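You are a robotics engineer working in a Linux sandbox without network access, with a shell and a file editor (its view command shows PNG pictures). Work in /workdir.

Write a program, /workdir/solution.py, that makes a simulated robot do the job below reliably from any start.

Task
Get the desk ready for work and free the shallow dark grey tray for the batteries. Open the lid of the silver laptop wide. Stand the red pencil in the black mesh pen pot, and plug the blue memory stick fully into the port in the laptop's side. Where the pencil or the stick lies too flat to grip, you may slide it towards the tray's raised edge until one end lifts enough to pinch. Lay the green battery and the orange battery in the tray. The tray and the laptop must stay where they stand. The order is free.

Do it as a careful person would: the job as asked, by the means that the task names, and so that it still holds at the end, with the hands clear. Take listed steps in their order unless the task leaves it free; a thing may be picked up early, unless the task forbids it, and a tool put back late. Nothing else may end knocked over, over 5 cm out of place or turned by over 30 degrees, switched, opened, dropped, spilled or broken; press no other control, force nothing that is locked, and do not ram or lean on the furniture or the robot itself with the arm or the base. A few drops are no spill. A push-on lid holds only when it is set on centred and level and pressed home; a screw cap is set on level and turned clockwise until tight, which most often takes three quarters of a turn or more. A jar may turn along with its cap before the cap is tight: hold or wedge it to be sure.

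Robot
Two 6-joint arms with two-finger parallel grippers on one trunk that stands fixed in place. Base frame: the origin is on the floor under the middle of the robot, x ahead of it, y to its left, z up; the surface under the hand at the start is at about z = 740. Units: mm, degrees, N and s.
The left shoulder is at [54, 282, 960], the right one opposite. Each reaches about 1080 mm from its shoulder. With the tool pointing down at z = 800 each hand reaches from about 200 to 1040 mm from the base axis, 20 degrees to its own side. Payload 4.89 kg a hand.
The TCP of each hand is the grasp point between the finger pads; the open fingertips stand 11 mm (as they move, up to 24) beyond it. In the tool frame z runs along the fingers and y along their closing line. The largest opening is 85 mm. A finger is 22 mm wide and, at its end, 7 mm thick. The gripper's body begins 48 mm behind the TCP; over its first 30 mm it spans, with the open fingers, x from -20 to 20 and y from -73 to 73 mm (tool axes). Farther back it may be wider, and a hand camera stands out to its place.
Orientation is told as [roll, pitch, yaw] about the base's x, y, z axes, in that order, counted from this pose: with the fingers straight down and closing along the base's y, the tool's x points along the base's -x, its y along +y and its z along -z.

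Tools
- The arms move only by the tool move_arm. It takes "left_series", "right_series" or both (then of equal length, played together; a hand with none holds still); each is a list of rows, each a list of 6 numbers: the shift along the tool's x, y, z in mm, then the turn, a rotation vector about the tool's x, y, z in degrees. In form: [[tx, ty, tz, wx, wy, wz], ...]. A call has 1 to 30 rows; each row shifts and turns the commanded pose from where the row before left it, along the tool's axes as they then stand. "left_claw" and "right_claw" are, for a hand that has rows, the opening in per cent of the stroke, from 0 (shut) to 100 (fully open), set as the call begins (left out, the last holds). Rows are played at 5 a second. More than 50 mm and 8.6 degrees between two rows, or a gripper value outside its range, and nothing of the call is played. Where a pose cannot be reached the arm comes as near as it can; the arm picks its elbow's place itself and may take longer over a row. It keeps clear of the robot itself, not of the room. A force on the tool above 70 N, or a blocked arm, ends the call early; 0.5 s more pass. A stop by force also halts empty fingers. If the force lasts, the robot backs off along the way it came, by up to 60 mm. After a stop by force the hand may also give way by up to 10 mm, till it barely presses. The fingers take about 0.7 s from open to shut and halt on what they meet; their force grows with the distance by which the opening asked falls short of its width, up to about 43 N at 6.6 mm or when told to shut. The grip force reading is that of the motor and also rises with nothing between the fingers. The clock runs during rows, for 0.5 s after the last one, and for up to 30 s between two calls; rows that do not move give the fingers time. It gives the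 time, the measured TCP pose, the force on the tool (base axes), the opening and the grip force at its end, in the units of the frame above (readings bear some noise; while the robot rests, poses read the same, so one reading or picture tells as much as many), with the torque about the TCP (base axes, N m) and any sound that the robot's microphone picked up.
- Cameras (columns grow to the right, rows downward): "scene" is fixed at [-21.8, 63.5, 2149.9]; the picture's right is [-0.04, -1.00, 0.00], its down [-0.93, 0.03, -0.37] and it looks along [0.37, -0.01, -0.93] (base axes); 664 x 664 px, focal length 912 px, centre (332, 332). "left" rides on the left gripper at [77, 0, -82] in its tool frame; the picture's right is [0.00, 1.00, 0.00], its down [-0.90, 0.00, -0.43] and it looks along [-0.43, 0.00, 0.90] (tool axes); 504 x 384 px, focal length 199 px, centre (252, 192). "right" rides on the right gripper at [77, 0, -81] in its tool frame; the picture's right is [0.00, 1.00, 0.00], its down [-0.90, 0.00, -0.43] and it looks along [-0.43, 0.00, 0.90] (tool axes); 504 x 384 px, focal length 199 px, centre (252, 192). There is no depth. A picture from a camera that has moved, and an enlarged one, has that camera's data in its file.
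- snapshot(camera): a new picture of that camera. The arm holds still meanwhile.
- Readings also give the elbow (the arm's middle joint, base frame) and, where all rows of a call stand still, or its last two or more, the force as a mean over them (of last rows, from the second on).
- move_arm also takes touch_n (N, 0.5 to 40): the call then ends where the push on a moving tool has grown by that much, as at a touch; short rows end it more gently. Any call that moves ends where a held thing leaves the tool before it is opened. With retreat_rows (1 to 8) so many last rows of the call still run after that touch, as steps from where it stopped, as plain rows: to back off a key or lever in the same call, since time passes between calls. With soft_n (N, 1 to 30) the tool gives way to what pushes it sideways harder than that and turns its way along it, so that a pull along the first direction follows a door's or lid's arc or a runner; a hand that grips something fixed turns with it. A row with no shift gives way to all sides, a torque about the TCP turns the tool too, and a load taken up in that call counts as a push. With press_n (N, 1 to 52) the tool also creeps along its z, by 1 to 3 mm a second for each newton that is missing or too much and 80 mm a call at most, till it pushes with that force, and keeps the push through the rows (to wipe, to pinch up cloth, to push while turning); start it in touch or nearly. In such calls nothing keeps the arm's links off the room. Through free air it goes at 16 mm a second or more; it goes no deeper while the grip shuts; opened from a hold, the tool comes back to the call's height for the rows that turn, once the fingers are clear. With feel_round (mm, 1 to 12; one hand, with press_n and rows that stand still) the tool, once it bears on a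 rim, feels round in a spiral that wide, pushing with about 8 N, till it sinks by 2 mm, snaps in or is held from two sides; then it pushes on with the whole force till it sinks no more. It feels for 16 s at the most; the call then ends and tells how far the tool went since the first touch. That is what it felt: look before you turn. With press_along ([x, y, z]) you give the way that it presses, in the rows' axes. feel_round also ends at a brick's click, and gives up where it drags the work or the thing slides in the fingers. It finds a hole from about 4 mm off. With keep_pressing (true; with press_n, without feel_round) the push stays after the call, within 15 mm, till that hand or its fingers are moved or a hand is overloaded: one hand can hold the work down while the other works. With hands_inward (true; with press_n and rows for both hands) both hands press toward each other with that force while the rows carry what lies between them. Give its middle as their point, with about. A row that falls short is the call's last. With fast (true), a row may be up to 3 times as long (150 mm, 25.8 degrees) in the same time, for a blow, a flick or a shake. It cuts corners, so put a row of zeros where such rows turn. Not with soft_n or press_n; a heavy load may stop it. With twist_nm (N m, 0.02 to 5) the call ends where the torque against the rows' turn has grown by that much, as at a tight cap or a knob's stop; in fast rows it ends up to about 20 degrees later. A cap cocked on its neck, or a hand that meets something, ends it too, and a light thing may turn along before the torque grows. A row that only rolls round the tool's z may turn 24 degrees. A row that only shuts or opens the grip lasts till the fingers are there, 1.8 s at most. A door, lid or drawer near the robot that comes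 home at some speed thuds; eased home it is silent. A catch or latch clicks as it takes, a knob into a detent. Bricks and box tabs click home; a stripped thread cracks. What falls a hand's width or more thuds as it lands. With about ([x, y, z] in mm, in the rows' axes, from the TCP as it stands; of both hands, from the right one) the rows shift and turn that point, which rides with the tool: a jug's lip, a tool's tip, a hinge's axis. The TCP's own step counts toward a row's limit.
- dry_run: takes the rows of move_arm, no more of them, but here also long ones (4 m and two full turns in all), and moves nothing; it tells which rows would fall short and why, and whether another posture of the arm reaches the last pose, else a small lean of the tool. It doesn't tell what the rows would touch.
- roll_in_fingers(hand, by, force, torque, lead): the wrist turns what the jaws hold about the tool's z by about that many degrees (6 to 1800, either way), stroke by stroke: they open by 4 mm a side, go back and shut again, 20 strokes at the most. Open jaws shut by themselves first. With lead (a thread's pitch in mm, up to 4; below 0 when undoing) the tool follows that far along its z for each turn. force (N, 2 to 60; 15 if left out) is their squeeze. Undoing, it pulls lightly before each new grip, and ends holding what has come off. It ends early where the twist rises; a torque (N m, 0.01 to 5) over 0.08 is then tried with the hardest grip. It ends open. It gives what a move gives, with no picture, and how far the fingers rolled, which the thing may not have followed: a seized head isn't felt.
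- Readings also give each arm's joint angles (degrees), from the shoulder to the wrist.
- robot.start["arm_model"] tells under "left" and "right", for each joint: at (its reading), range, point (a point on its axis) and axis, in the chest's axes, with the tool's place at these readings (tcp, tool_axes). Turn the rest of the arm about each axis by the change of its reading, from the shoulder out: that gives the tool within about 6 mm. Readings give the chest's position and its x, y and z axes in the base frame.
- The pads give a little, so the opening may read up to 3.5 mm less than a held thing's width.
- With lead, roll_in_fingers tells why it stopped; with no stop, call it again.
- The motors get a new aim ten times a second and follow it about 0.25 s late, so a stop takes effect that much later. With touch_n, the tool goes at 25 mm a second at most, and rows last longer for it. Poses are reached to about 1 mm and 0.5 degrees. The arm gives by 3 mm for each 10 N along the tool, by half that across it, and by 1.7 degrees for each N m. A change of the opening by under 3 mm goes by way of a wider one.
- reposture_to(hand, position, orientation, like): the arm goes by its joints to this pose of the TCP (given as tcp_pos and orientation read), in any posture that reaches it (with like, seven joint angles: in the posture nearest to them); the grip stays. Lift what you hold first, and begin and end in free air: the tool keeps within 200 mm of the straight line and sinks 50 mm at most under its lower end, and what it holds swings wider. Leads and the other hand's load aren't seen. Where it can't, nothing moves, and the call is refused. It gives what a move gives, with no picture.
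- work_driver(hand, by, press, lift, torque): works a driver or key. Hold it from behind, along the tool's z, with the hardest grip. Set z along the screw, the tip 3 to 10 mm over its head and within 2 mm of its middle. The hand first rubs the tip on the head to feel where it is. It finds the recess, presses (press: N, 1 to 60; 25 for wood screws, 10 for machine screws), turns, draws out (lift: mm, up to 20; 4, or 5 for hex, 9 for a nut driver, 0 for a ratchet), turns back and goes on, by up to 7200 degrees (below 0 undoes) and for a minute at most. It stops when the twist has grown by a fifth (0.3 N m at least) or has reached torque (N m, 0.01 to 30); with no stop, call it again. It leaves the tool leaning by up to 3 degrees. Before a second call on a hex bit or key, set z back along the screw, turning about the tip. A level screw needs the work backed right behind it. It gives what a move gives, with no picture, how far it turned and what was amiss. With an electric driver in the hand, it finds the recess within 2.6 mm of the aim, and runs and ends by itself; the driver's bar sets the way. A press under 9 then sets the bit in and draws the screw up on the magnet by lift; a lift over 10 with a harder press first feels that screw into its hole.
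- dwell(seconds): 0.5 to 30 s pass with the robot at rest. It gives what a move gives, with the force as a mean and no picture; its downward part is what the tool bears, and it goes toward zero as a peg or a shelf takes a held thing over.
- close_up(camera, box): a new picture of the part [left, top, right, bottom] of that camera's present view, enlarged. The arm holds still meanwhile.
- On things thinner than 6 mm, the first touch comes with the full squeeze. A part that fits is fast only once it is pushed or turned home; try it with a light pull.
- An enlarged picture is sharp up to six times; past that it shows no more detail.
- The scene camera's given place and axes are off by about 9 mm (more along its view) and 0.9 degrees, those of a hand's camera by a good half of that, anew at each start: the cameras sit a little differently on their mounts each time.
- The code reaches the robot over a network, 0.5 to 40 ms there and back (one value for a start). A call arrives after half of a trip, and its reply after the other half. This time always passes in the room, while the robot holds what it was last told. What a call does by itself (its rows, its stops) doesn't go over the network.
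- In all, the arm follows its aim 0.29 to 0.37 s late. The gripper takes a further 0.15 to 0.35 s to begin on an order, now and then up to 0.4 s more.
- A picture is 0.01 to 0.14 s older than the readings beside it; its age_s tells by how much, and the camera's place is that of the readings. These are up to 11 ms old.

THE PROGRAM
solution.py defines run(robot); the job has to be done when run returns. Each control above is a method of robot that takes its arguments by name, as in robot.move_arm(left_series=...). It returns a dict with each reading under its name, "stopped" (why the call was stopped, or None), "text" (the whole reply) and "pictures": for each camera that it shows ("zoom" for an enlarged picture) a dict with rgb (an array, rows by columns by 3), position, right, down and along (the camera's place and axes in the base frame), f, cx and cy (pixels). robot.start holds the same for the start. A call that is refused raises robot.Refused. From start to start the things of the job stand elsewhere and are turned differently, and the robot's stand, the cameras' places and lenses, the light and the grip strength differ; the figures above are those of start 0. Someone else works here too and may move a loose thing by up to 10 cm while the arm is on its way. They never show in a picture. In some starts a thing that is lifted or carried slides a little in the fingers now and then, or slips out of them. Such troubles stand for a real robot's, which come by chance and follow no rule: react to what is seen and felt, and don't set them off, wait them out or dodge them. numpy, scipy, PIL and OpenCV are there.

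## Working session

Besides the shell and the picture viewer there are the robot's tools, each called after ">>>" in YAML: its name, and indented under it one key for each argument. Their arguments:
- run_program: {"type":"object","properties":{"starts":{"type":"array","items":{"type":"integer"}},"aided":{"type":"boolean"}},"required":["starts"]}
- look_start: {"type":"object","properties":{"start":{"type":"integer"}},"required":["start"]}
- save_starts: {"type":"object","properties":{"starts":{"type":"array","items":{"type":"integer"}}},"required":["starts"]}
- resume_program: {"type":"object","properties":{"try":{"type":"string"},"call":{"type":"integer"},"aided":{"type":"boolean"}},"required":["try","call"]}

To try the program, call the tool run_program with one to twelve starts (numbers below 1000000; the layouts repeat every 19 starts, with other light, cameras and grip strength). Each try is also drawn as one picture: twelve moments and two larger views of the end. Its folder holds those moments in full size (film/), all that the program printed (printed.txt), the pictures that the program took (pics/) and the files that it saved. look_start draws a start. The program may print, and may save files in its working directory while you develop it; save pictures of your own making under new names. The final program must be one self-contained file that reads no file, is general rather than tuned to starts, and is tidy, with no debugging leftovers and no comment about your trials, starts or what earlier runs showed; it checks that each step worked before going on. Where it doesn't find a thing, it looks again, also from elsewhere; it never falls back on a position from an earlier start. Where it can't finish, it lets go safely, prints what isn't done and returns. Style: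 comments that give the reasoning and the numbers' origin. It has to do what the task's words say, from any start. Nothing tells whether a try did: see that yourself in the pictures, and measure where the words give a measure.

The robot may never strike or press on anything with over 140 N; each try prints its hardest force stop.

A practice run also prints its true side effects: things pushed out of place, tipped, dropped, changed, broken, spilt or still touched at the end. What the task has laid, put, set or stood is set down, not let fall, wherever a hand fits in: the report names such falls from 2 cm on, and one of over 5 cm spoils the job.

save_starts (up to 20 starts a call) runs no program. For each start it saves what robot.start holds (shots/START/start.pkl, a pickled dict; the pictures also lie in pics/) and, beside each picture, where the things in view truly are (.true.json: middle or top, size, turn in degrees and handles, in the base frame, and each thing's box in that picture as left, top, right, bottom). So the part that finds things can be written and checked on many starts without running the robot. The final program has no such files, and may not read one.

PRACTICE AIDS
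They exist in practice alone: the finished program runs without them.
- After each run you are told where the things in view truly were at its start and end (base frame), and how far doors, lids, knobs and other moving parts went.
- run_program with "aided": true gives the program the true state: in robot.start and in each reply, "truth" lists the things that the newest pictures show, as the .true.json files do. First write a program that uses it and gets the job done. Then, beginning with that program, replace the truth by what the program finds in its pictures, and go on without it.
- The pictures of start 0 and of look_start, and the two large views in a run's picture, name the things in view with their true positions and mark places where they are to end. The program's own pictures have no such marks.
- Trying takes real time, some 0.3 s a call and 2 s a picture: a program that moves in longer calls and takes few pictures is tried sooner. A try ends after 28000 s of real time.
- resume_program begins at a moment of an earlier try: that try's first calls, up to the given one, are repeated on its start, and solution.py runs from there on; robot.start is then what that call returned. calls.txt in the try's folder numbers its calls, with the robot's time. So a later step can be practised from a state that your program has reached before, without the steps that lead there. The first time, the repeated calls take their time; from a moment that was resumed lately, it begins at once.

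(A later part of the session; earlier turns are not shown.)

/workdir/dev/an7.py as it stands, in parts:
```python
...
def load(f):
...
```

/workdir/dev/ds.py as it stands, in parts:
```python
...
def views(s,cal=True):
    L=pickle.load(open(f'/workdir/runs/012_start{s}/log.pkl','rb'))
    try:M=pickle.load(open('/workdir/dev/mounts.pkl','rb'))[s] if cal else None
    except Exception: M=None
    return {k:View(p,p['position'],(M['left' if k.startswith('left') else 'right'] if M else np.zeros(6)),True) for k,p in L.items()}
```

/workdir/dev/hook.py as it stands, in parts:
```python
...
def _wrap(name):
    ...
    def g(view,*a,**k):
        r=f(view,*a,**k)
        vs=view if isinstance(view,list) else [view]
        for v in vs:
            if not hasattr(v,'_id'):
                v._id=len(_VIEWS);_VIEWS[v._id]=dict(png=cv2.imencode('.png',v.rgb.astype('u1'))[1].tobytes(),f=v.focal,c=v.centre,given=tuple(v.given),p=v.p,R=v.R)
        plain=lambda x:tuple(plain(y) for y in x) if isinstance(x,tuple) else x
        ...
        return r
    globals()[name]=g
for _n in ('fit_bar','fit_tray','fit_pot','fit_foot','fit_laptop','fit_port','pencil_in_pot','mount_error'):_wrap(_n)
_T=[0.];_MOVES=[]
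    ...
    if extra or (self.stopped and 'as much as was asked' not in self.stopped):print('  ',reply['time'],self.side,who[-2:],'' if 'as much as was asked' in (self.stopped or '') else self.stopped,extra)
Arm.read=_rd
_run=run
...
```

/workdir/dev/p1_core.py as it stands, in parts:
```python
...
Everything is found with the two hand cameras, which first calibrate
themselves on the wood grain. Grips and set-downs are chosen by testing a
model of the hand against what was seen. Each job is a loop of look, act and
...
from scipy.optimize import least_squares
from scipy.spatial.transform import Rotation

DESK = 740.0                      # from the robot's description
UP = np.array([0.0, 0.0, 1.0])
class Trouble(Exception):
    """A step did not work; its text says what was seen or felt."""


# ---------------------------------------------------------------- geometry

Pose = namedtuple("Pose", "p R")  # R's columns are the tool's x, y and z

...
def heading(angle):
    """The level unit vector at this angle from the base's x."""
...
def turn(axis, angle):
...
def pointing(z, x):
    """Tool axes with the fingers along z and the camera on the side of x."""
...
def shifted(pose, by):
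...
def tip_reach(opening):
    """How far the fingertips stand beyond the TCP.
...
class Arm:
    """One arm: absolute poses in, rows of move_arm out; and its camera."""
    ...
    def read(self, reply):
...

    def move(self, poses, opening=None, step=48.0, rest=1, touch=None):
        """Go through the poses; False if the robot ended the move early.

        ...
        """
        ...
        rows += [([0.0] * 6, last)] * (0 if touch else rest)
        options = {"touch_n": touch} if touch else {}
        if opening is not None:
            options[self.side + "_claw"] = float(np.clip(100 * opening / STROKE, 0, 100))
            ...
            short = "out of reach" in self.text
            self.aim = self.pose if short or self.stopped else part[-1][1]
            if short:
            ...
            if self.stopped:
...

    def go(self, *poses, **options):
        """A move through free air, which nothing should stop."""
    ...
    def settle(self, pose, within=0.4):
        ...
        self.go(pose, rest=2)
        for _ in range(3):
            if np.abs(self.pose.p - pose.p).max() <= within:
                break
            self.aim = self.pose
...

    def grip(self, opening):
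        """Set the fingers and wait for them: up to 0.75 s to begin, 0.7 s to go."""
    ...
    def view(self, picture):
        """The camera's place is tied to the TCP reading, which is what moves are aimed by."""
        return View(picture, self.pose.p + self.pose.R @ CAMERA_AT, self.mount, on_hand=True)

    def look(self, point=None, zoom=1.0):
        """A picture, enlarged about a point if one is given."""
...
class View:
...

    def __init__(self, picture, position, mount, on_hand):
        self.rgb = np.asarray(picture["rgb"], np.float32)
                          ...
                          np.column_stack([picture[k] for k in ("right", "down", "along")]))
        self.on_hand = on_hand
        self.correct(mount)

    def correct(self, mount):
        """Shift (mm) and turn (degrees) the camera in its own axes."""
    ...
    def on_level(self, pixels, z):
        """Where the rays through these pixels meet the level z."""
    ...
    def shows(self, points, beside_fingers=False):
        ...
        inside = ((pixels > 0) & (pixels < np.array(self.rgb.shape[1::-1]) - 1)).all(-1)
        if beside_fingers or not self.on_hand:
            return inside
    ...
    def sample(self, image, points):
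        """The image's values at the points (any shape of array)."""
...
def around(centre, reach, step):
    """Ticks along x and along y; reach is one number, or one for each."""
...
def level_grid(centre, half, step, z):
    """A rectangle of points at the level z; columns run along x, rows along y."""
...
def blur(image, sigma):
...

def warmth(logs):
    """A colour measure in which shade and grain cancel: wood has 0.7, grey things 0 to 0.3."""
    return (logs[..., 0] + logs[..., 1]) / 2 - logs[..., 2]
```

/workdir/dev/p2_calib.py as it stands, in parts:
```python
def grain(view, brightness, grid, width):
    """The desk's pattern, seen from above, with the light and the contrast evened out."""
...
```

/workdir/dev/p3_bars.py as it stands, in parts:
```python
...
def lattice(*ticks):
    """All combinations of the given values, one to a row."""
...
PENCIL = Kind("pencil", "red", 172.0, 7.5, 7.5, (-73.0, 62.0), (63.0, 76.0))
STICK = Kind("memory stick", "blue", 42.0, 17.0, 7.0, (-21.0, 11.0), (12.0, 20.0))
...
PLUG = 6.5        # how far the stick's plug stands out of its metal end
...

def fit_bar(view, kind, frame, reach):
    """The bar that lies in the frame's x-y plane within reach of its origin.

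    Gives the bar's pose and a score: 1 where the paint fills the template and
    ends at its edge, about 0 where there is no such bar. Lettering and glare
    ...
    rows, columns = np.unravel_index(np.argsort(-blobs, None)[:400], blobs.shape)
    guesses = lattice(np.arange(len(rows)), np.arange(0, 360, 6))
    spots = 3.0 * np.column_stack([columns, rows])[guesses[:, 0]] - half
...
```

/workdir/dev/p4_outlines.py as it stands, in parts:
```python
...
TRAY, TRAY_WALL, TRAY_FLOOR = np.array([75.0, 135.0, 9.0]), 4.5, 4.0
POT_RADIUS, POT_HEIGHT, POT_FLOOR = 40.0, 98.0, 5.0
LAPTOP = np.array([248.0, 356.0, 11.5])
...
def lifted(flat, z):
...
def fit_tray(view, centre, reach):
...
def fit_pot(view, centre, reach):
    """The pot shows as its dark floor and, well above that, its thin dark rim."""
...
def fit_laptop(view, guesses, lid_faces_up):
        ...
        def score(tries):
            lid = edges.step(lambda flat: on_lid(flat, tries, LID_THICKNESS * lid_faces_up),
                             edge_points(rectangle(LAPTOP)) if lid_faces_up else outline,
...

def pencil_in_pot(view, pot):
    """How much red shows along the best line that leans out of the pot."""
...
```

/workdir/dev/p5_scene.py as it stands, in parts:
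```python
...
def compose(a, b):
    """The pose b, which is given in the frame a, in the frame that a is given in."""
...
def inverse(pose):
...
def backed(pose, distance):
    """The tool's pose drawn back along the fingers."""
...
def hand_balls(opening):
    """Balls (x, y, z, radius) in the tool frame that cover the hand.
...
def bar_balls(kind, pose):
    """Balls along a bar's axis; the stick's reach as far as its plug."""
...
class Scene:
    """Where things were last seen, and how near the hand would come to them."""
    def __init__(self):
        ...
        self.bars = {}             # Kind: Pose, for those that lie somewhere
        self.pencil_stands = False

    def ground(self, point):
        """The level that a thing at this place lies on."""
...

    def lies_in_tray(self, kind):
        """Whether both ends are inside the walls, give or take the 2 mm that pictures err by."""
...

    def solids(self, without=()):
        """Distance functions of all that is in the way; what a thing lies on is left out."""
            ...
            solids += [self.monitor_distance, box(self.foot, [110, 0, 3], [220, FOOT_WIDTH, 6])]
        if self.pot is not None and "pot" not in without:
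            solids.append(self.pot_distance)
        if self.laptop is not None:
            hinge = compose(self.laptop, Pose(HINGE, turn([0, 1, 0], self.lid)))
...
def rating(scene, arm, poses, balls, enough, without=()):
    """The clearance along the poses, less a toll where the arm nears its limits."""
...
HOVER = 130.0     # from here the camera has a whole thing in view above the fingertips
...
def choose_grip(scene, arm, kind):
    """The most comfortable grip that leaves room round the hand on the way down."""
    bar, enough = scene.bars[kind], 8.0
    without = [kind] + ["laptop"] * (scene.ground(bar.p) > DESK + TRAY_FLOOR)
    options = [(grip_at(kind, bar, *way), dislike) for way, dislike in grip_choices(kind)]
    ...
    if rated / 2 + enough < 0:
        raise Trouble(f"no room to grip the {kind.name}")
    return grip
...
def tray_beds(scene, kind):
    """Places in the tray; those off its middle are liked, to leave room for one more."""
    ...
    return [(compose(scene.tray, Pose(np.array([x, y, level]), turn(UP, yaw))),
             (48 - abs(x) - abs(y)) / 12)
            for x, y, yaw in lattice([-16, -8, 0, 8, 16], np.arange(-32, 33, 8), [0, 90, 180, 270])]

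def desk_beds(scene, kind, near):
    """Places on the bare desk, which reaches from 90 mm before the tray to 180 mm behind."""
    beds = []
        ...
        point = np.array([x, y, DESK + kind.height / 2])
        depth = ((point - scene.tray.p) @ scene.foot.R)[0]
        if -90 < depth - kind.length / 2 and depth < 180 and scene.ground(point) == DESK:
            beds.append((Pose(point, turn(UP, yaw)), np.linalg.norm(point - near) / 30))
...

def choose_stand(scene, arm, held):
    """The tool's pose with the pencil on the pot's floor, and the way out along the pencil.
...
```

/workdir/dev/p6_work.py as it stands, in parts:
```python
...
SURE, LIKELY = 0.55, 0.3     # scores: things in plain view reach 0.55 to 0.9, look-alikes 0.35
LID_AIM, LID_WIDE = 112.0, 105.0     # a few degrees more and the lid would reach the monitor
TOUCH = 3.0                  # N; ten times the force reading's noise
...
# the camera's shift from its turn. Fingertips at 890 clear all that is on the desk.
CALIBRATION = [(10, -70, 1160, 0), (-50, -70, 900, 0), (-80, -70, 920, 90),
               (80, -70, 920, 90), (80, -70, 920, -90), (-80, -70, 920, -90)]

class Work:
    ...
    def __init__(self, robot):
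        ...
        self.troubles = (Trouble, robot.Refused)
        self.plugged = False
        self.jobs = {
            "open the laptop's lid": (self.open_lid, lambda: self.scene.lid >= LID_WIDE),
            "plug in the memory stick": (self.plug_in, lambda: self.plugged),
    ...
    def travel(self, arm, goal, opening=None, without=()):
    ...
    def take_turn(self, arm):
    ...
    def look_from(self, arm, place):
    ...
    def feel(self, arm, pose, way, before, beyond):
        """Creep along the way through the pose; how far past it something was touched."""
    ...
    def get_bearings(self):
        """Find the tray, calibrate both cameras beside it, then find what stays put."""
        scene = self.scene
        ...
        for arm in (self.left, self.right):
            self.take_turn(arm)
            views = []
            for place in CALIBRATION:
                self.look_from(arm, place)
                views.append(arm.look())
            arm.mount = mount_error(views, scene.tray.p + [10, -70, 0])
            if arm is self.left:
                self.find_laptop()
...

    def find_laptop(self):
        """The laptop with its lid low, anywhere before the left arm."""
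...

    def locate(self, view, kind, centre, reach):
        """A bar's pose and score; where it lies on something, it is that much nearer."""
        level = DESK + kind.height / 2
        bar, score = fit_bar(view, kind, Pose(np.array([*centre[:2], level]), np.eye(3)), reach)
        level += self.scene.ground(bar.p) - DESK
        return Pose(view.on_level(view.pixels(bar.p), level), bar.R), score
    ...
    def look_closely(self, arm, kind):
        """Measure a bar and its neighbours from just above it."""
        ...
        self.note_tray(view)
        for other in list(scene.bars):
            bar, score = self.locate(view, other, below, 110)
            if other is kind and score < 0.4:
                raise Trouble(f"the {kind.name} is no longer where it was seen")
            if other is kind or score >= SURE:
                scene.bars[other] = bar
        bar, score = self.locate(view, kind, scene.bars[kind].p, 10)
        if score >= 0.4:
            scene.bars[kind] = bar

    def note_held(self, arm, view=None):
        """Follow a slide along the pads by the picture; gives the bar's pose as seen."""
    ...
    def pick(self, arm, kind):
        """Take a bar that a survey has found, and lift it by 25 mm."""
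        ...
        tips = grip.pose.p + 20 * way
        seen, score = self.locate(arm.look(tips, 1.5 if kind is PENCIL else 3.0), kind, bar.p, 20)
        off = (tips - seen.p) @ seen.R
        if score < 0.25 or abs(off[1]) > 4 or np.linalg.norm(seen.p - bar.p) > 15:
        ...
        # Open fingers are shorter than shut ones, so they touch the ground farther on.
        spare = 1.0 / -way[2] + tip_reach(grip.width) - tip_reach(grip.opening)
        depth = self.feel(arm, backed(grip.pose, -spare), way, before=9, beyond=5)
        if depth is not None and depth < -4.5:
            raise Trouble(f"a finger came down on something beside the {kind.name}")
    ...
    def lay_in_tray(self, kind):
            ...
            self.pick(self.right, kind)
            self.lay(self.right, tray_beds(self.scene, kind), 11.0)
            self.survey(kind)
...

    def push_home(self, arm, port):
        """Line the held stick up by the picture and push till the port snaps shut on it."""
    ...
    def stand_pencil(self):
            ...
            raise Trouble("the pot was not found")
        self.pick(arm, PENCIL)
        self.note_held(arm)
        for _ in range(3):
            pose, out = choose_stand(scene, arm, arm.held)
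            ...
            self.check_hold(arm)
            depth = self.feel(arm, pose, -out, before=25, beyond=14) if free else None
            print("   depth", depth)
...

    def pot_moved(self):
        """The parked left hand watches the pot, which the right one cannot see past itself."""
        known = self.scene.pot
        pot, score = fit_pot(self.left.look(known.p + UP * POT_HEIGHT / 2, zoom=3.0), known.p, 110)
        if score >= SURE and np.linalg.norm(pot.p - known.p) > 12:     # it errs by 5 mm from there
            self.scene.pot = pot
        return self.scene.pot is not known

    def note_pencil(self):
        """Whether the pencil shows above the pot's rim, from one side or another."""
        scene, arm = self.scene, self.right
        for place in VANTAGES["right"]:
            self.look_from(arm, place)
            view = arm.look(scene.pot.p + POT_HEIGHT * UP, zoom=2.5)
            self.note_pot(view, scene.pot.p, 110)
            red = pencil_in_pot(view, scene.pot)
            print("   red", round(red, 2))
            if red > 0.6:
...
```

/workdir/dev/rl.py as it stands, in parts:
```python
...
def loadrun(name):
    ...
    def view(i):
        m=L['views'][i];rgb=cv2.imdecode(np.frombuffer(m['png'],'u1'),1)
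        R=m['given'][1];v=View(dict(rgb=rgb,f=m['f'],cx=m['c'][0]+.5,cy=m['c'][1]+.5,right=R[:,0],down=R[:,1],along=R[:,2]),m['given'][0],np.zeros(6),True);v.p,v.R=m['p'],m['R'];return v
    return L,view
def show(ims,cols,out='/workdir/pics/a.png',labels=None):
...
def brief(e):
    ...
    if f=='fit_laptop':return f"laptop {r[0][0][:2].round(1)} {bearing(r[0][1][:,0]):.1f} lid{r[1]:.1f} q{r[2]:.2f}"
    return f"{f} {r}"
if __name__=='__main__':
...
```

```bash
cd /workdir/dev; for s in 1 2 3 4 5 6; do python rl.py 015_start$s | grep -E "pot_moved|note_pencil|note_laptop" | cut -c1-140| sed 's/.*:  //' | tr '\n' ' '; echo; done; python rl.py 015_start1 | grep -o -E "t[0-9]+ [a-z_.]+|memory [^;]*" | tr '\n' ' ' | cut -c1-900; ids=$(for s in 1; do python rl.py 015_start$s | grep -E "pot_moved" | sed 's/\].*//;s/\[//'; done); python - <<'E'
from rl import *
ims=[]
for s in range(1,7):
    L,view=loadrun('015_start%d'%s)
    ims+=[view(e['views'][0]).rgb for e in L['log'] if 'pot_moved' in e['who']][-1:]
show(ims,3)
E
```

```text
laptop [434.7 309.1] 3.2 lid12.6 q0.33;  laptop [425.8 303.8] 2.5 lid114.1 q0.67; pot [ 532.9 -309.2] 0.0 q0.51; pot [ 533.3 -307.3] 0.0 q0.50; pot [ 539.3 -299.5] 0.0 q0.74;  pencil_in_pot 1.0; pot [ 539.7 -298.5] 0.0 q0.76;  pencil_in_pot 1.0; 
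laptop [484.1 199.9] 4.8 lid12.1 q0.33;  laptop [476.  200.5] 3.7 lid114.9 q0.55; pot [ 565.7 -408.1] 0.0 q0.50; pot [ 565.  -407.9] 0.0 q0.49; pot [ 562.6 -403.5] 0.0 q0.72;  pencil_in_pot 1.0; pot [ 563.2 -404.1] 0.0 q0.72;  pencil_in_pot 1.0; 
laptop [485.7 301.1] 3.4 lid12.1 q0.31;  laptop [476.  303.1] 3.4 lid115.2 q0.63; pot [ 535.1 -311.1] 0.0 q0.52; pot [ 536.4 -310.2] 0.0 q0.52; pot [ 524.9 -306. ] 0.0 q0.75;  pencil_in_pot 1.0; pot [ 524.8 -306.9] 0.0 q0.74;  pencil_in_pot 1.0; 
laptop [431.  310.9] -0.5 lid12.2 q0.32;  laptop [425.8 299.2] 3.0 lid115.1 q0.56; pot [ 423.1 -226.5] 0.0 q0.68; pot [ 423.8 -226.4] 0.0 q0.67; pot [ 423.8 -226.6] 0.0 q0.67; pot [ 435.1 -220.2] 0.0 q0.71;  pencil_in_pot 1.0; pot [ 435.7 -218.3] 0.0 q0.72;  pencil_in_pot 1.0; 
laptop [536.4 302.1] 5.3 lid12.1 q0.33;  laptop [528.2 302.7] 4.8 lid114.2 q0.56; pot [ 554.7 -274.6] 0.0 q0.59; pot [ 555.5 -274.1] 0.0 q0.62; pot [ 555.8 -276.5] 0.0 q0.60; pot [ 541.5 -293.2] 0.0 q0.78;  pencil_in_pot 1.0; pot [ 541.9 -293. ] 0.0 q0.79;  pencil_in_pot 1.0; 
laptop [477.1 256.6] 5.1 lid12.3 q0.33;  laptop [475.8 256.8] 4.3 lid114.1 q0.61; pot [ 506.  -297.5] 0.0 q0.72; pot [ 503.8 -297.9] 0.0 q0.71; pot [ 502.8 -305.6] 0.0 q0.77;  pencil_in_pot 1.0; pot [ 502.8 -305.8] 0.0 q0.77;  pencil_in_pot 1.0; 
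t5 attempt.get_bearings t32 attempt.get_bearings t41 get_bearings.find_laptop t67 attempt.get_bearings t74 get_bearings.note_tray t112 open_lid.note_laptop t124 survey.note_pot memory [390.2 -71.9 743.5] 93 q0.87 t142 look_closely.note_tray memory [389.9 -68.5 743.5] 91 q0.91 memory [390.1 -68.6 743.5] 89 q0.91 t149 pick.locate memory [390.1 -24.4 743.5] 90 q0.75 t163 survey.note_pot memory [389.5 -27.  743.5] 92 q0.85 t182 look_closely.note_tray memory [389.9 -24.  743.5] 89 q0.91 memory [390.  -24.3 743.5] 89 q0.91 t189 pick.locate memory [389.5 -24.2 743.5] 91 q0.78 t215 push_home.note_held memory [456.4 522.8 752.5] -88 q0.86 t221 push_home.note_held memory [454.1 523.2 752.7] -88 q0.86 t236 plug_in.push_home memory [455.  502.6 746.2] -87 q0.90 t248 survey.note_pot t258 look_closely.note_tray t264 pick.locate t275 lay.note_held t290 survey.note_pot t296 survey.note_pot t305 look_clo
```

View /workdir/pics/a.png

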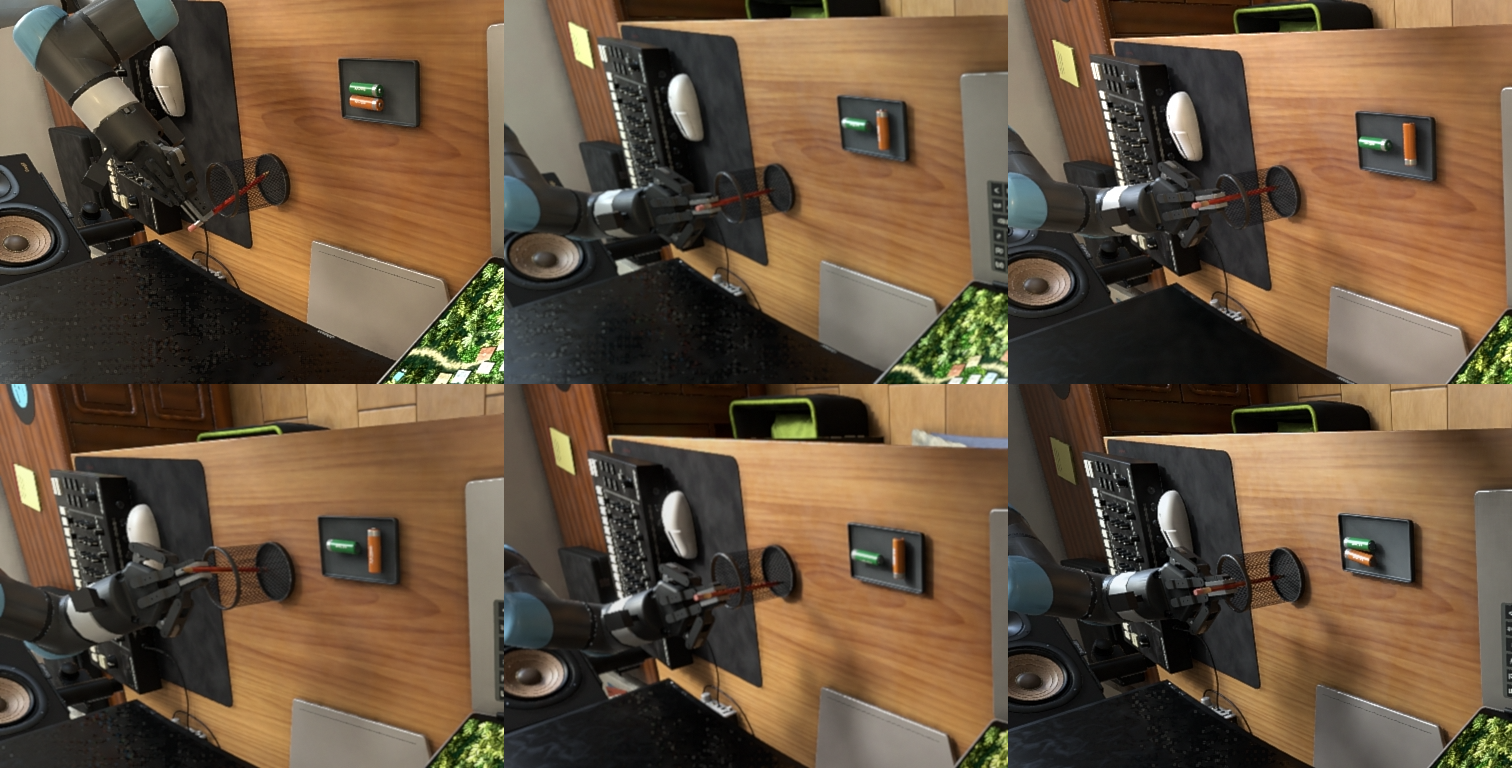

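```bash
cd /workdir/dev; mkdir -p old; cp p*.py old/; rm p2_calib.py; python - <<'E'
def sub(fn,*pairs):
    s=open(fn).read()
    for a,b in pairs:
        assert s.count(a)==1,(fn,a,s.count(a))
        s=s.replace(a,b)
    open(fn,'w').write(s)
s=open('p1_core.py').read().rstrip()+'''


def warmth(logs):
    """A colour measure in which shade and grain cancel: wood has 0.7, grey things 0 to 0.3."""
    return (logs[..., 0] + logs[..., 1]) / 2 - logs[..., 2]


def mount_error(sightings):
    """The camera's shift and turn that make all views agree on one mark.

    sightings: pairs of a view and the mark's place as that view shows it. A
    mark is found to 0.7 mm; the described errors serve as priors.
    """
    pixels = [view.pixels(mark) for view, mark in sightings]

    def misfit(errors):
        for view, _ in sightings:
            view.correct(errors)
        seen = np.array([view.on_level(pixel, mark[2])
                         for (view, mark), pixel in zip(sightings, pixels)])
        return np.append((seen - seen.mean(0)) / 0.7, errors / [4, 4, 7, 0.5, 0.5, 0.5])

    return least_squares(misfit, np.zeros(6), loss="soft_l1").x
'''
open('p1_core.py','w').write(s)
sub('p1_core.py',
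 ("themselves on the wood grain.","themselves on the tray."),
 ("from scipy.spatial.transform","from scipy.spatial import KDTree\nfrom scipy.spatial.transform"),
 ("self.mount, on_hand=True)","self.mount)"),
 ("position, mount, on_hand):","position, mount):"),
 ("        self.on_hand = on_hand\n",""),
 ("if beside_fingers or not self.on_hand:","if beside_fingers:"),
 ("rest=1, touch=None):","rest=1, touch=None, press=None):"),
 ('''        options = {"touch_n": touch} if touch else {}
''','''        options = {name: value for name, value in (("touch_n", touch), ("press_n", press)) if value}
'''),
 ("self.aim = self.pose if short or self.stopped else","self.aim = self.pose if short or self.stopped or press else"),
)
sub('p3_bars.py',
 ("def fit_bar(view, kind, frame, reach):","def fit_bar(view, kind, frame, reach, any_way=False):"),
 ('''    Gives the bar's pose and a score''','''    It points roughly along the frame's x, unless any way is allowed; that
    needs both ends in view, or the bar may be taken the wrong way round.
    Gives the bar's pose and a score'''),
 ("np.arange(0, 360, 6))","np.arange(0, 360, 6) if any_way else np.arange(-24, 25, 6))"),
)
sub('p4_outlines.py',
 ("LID_THICKNESS * lid_faces_up)","LID_THICKNESS)"),
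 ('''def pencil_in_pot(''','''def clutter(view, laptop, stick):
    """Flat points round the stick, left of the laptop, that are not bare wood."""
    grid = level_grid(stick.p, 50, 1.0, DESK + 3)
    warm = warmth(np.log(blur(view.sample(view.rgb, grid), 1.0) + 8))
    beside = ((grid - laptop.p) @ laptop.R)[..., 1] > LAPTOP[1] / 2 + 2
    # The stick itself, with its plug and 2 mm for the slant of the view.
    own = (np.abs((grid - stick.p) @ stick.R - [PLUG / 2, 0, 0])[..., :2]
           < [(STICK.length + PLUG) / 2 + 3, STICK.width / 2 + 2]).all(-1)
    return grid[beside & ~own & (warm < np.median(warm[beside]) - 0.3)][:, :2]


def pencil_in_pot('''),
)
sub('p5_scene.py',
 ('''        self.pencil_stands = False
''','''        self.clutter = None        # a KDTree of what lies near the port
        self.pencil_stands = False
'''),
 ('''    def lies_in_tray(''','''    def on_desk(self, point, margin):
        """The bare desk reaches from 120 mm before the tray's middle to 200 mm behind it."""
        return margin - 120 < ((point - self.tray.p) @ self.foot.R)[0] < 200 - margin

    def lies_in_tray('''),
 ('''    def solids(self''','''    def clutter_distance(self, points):
        """It is taken as 10 mm high, and 1.5 mm wider than it looks."""
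        return np.hypot(self.clutter.query(points[..., :2])[0],
                        np.maximum(points[..., 2] - DESK - 10, 0)) - 1.5

    def solids(self'''),
 ('''        if self.pot is not None and "pot" not in without:
            solids.append(self.pot_distance)
''','''        if self.pot is not None:
            solids.append(self.pot_distance)
        if self.clutter is not None:
            solids.append(self.clutter_distance)
'''),
 ('''        raise Trouble(f"no room to grip the {kind.name}")''','''        raise NoRoom(f"no room to grip the {kind.name}")'''),
 ('''             (48 - abs(x) - abs(y)) / 12)
            for x, y, yaw in lattice([-16, -8, 0, 8, 16], np.arange(-32, 33, 8), [0, 90, 180, 270])]''',
  '''             (56 - abs(x) - abs(y)) / 12)
            for x, y, yaw in lattice(*around((0, 0), (16, 40), 8), [0, 90, 180, 270])]'''),
 ('''    """Places on the bare desk, which reaches from 90 mm before the tray to 180 mm behind."""''','''    """Places on the bare desk; the nearer the better."""'''),
 ('''        depth = ((point - scene.tray.p) @ scene.foot.R)[0]
        if -90 < depth - kind.length / 2 and depth < 180 and scene.ground(point) == DESK:''','''        if scene.on_desk(point, kind.length / 2 + 20) and scene.ground(point) == DESK:'''),
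 ('''def choose_stand(''','''def choose_slide(scene):
    """The shift that brings the hemmed-in stick to where it has most room, past nothing."""
    balls, solids = bar_balls(STICK, scene.bars[STICK]), scene.solids([STICK])

    def room(shift):
        way = balls[:, :3] + np.linspace(0, 1, 8)[:, None, None] * shift
        gaps = np.min([solid(way) for solid in solids], (0, 2)) - STICK.width / 2
        free = gaps.min() > min(gaps[0], 0) - 1 and scene.on_desk(way[-1, 0], 40)
        return gaps[-1] if free else -np.inf

    shift = max((length * heading(angle) for length in (15, 25, 35)
                 for angle in range(0, 360, 15)), key=room)
    if room(shift) < 5:
        raise Trouble("the stick can be neither gripped nor slid free")
    return shift


def choose_stand('''),
)
sub('p1_core.py',('''    """A step did not work; its text says what was seen or felt."""
''','''    """A step did not work; its text says what was seen or felt."""


class NoRoom(Trouble):
    """The fingers fit on no side of a thing."""
'''))
sub('p6_work.py',
 ("LID_AIM, LID_WIDE = 112.0, 105.0 ","LID_AIM, LID_WIDE = 113.5, 108.0 "),
 ('''CALIBRATION = [(10, -70, 1160, 0), (-50, -70, 900, 0), (-80, -70, 920, 90),
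               (80, -70, 920, 90), (80, -70, 920, -90), (-80, -70, 920, -90)]''',
  '''CALIBRATION = [(0, -100, 1160, 0), (20, 130, 900, 0), (20, -130, 900, 0), (-100, 10, 900, 90),
               (100, 10, 900, 90), (100, -10, 900, -90), (-100, -10, 900, -90)]'''),
 ('''            self.take_turn(arm)
            views = []
            for place in CALIBRATION:
                self.look_from(arm, place)
                views.append(arm.look())
            arm.mount = mount_error(views, scene.tray.p + [10, -70, 0])
''','''            self.calibrate(arm)
'''),
 ("calibrate both cameras beside it","calibrate both cameras on it"),
 ('''    def find_laptop(self):''','''    def calibrate(self, arm):
        self.take_turn(arm)
        arm.mount, sightings = np.zeros(6), []
        for place in CALIBRATION:
            self.look_from(arm, place)
            view = arm.look(self.scene.tray.p, zoom=2.0)
            tray, score = fit_tray(view, self.scene.tray.p, 24)
            if score >= 0.45:
                sightings.append((view, tray.p + UP * TRAY[2] / 2))
        if len(sightings) < 5:
            raise Trouble(f"the {arm.side} camera could not make out the tray")
        arm.mount = mount_error(sightings)

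    def find_laptop(self):'''),
 ('''    def locate(self, view, kind, centre, reach):
        """A bar's pose and score; where it lies on something, it is that much nearer."""
        level = DESK + kind.height / 2
        bar, score = fit_bar(view, kind, Pose(np.array([*centre[:2], level]), np.eye(3)), reach)
''','''    def locate(self, view, kind, centre, reach, like=None):
        """A bar's pose and score; where it lies on something, it is that much nearer."""
        level = DESK + kind.height / 2
        frame = Pose(np.array([*centre[:2], level]), np.eye(3) if like is None else like.R)
        bar, score = fit_bar(view, kind, frame, reach, any_way=like is None)
'''),
 ('''        for other in list(scene.bars):
            bar, score = self.locate(view, other, below, 110)
            if other is kind and score < 0.4:
                raise Trouble(f"the {kind.name} is no longer where it was seen")
            if other is kind or score >= SURE:
                scene.bars[other] = bar
        bar, score = self.locate(view, kind, scene.bars[kind].p, 10)
        if score >= 0.4:
            scene.bars[kind] = bar
''','''        for other, known in list(scene.bars.items()):
            # Only a survey shows both of the pencil's ends.
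            bar, score = self.locate(view, other, below, 110, known if other is PENCIL else None)
            if other is kind and score < 0.4:
                raise Trouble(f"the {kind.name} is no longer where it was seen")
            if other is kind or score >= SURE:
                scene.bars[other] = bar
        known = scene.bars[kind]
        bar, score = self.locate(view, kind, known.p, 10, known)
        if score >= 0.4:
            scene.bars[kind] = bar
        if kind is STICK and compose(inverse(scene.laptop), bar).p[1] > LAPTOP[1] / 2:
            points = clutter(view, scene.laptop, scene.bars[kind])
            scene.clutter = KDTree(points) if len(points) else None
'''),
 ('''        seen, score = self.locate(arm.look(tips, 1.5 if kind is PENCIL else 3.0), kind, bar.p, 20)
''','''        view = arm.look(tips, zoom=1.5 if kind is PENCIL else 3.0)
        seen, score = self.locate(view, kind, bar.p, 20, bar)
'''),
 ('''        spare = 1.0 / -way[2] + tip_reach(grip.width) - tip_reach(grip.opening)
        depth = self.feel(arm, backed(grip.pose, -spare), way, before=9, beyond=5)
''','''        # On the laptop they keep off it, since a touch might press a key.
        spare = 1.0 / -way[2] + tip_reach(grip.width) - tip_reach(grip.opening)
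        if scene.on_laptop(bar.p):
            depth = -1.0
        else:
            depth = self.feel(arm, backed(grip.pose, -spare), way, before=9, beyond=5)
'''),
 ("tray_beds(self.scene, kind), 11.0)","tray_beds(self.scene, kind), 7.0)"),
 ('''        for _ in range(3):
            self.pick(arm, STICK)
            upright''','''        for _ in range(4):
            try:
                self.pick(arm, STICK)
            except NoRoom:
                self.slide_free(arm)
                continue
            upright'''),
 ('''    def push_home(''','''    def slide_free(self, arm):
        """Lay the shut fingertips on the stick and draw it out; they hold better than the desk."""
        scene = self.scene
        stick = scene.bars[STICK]
        if scene.on_laptop(stick.p):
            raise Trouble("the stick lies hemmed in on the laptop, which must not be pressed")
        tips = shifted(stick, UP * (STICK.height / 2 + tip_reach(0)))
        pose = max((Pose(tips.p, pointing(-UP, stick.R @ heading(spin))) for spin in (180, 0)),
                   key=lambda one: rating(scene, arm, [one], hand_balls(0), 3.0, [STICK]))
        self.travel(arm, backed(pose, HOVER), opening=0)
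        self.look_closely(arm, STICK)
        shift = choose_slide(scene)
        pose = shifted(pose, scene.bars[STICK].p - stick.p)
        arm.go(backed(pose, 30))
        if self.feel(arm, pose, -UP, before=9, beyond=4) is None:
            raise Trouble("the fingertips missed the stick")
        arm.go(shifted(arm.aim, shift), step=3, press=5.0)
        arm.go(backed(arm.aim, 30))
        scene.bars[STICK] = shifted(scene.bars[STICK], shift)

    def push_home('''),
 ('''        self.pick(arm, PENCIL)
        self.note_held(arm)
''','''        self.take_turn(arm)
        self.watched = None
        self.pot_moved()
        self.pick(arm, PENCIL)
        self.note_held(arm)
'''),
 ("before=25, beyond=14)","before=25, beyond=16)"),
)
sub('p5_scene.py',('''    def on_desk(''','''    def on_laptop(self, point):
        return self.ground(point) > DESK + TRAY_FLOOR

    def on_desk('''),
('''["laptop"] * (scene.ground(bar.p) > DESK + TRAY_FLOOR)''','''["laptop"] * scene.on_laptop(bar.p)'''))
s=open('p6_work.py').read()
a=s.index("    def pot_moved(self):");b=s.index("    def note_pencil(self):")
s=s[:a]+'''    def pot_moved(self):
        """The parked left hand watches the pot, which the right one cannot see past itself.

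        From so far off the pot's place errs by 15 mm, so only its change is used.
        """
        scene, before = self.scene, self.watched
        view = self.left.look(scene.pot.p + UP * POT_HEIGHT / 2, zoom=3.0)
        pot, score = fit_pot(view, scene.pot.p, 110)
        if score < 0.42:
            return False
        self.watched = pot.p
        if before is None or np.linalg.norm(pot.p - before) < 8:
            return False
        scene.pot = shifted(scene.pot, pot.p - before)
        return True

'''+s[b:]
s=s.replace("        self.plugged = False\n","        self.plugged = False\n        self.watched = None        # the pot's place as the left hand last saw it\n")
open('p6_work.py','w').write(s)
s=open('hook.py').read()
s=s.replace("vs=view if isinstance(view,list) else [view]","vs=[v for v,_ in view] if isinstance(view,list) else [view]")
s=s.replace("'mount_error')","'mount_error','clutter')")
s=s.replace("Arm.read=_rd","""    if 'out of reach' in reply['text']:print('   SHORT',who[-3:],[l for l in reply['text'].split('\\n') if 'reach' in l])
Arm.read=_rd""")
open('hook.py','w').write(s)
s=open('rl.py').read().replace("np.zeros(6),True)","np.zeros(6))").replace('    return f"{f} {r}"','    if f=="clutter":return f"clutter {len(r)}"\n    return f"{f} {r}"');open('rl.py','w').write(s)
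s=open('ds.py').read().replace("np.zeros(6)),True)","np.zeros(6)))");open('ds.py','w').write(s)
E
./build.sh dev/hook.py; cat > t16.py <<'E'
from rl import *
L,view=loadrun('015_start3')
lap=Pose(np.array([478,304,740.]),turn(UP,4));ims=[]
for i in (26,27):
    v=view(i);st,q=fit_bar(v,STICK,Pose(np.array([518,514,743.5]),np.eye(3)),20,True)
    pts=clutter(v,lap,st);im=v.rgb.copy();px=v.pixels(lifted(pts,743.)).astype(int);im[px[:,1],px[:,0]]=(255,0,255);ims.append(im)
    sc=Scene();sc.laptop=lap;sc.lid=113;sc.tray=Pose(np.array([440,-50,740.]),np.eye(3));sc.foot=Pose(np.array([666,-75,740.]),np.eye(3));sc.bars[STICK]=st;sc.clutter=KDTree(pts)
    class Rb:start=pickle.load(open('/workdir/shots/3/start.pkl','rb'))
    arm=Arm(Rb,'left')
    try:print(choose_grip(sc,arm,STICK))
    except Trouble as t:print(t,choose_slide(sc))
show(ims,2)
E
python t16.py
```

```text
no room to grip the memory stick [-33.81   9.06   0.  ]
no room to grip the memory stick [-33.81   9.06   0.  ]
```

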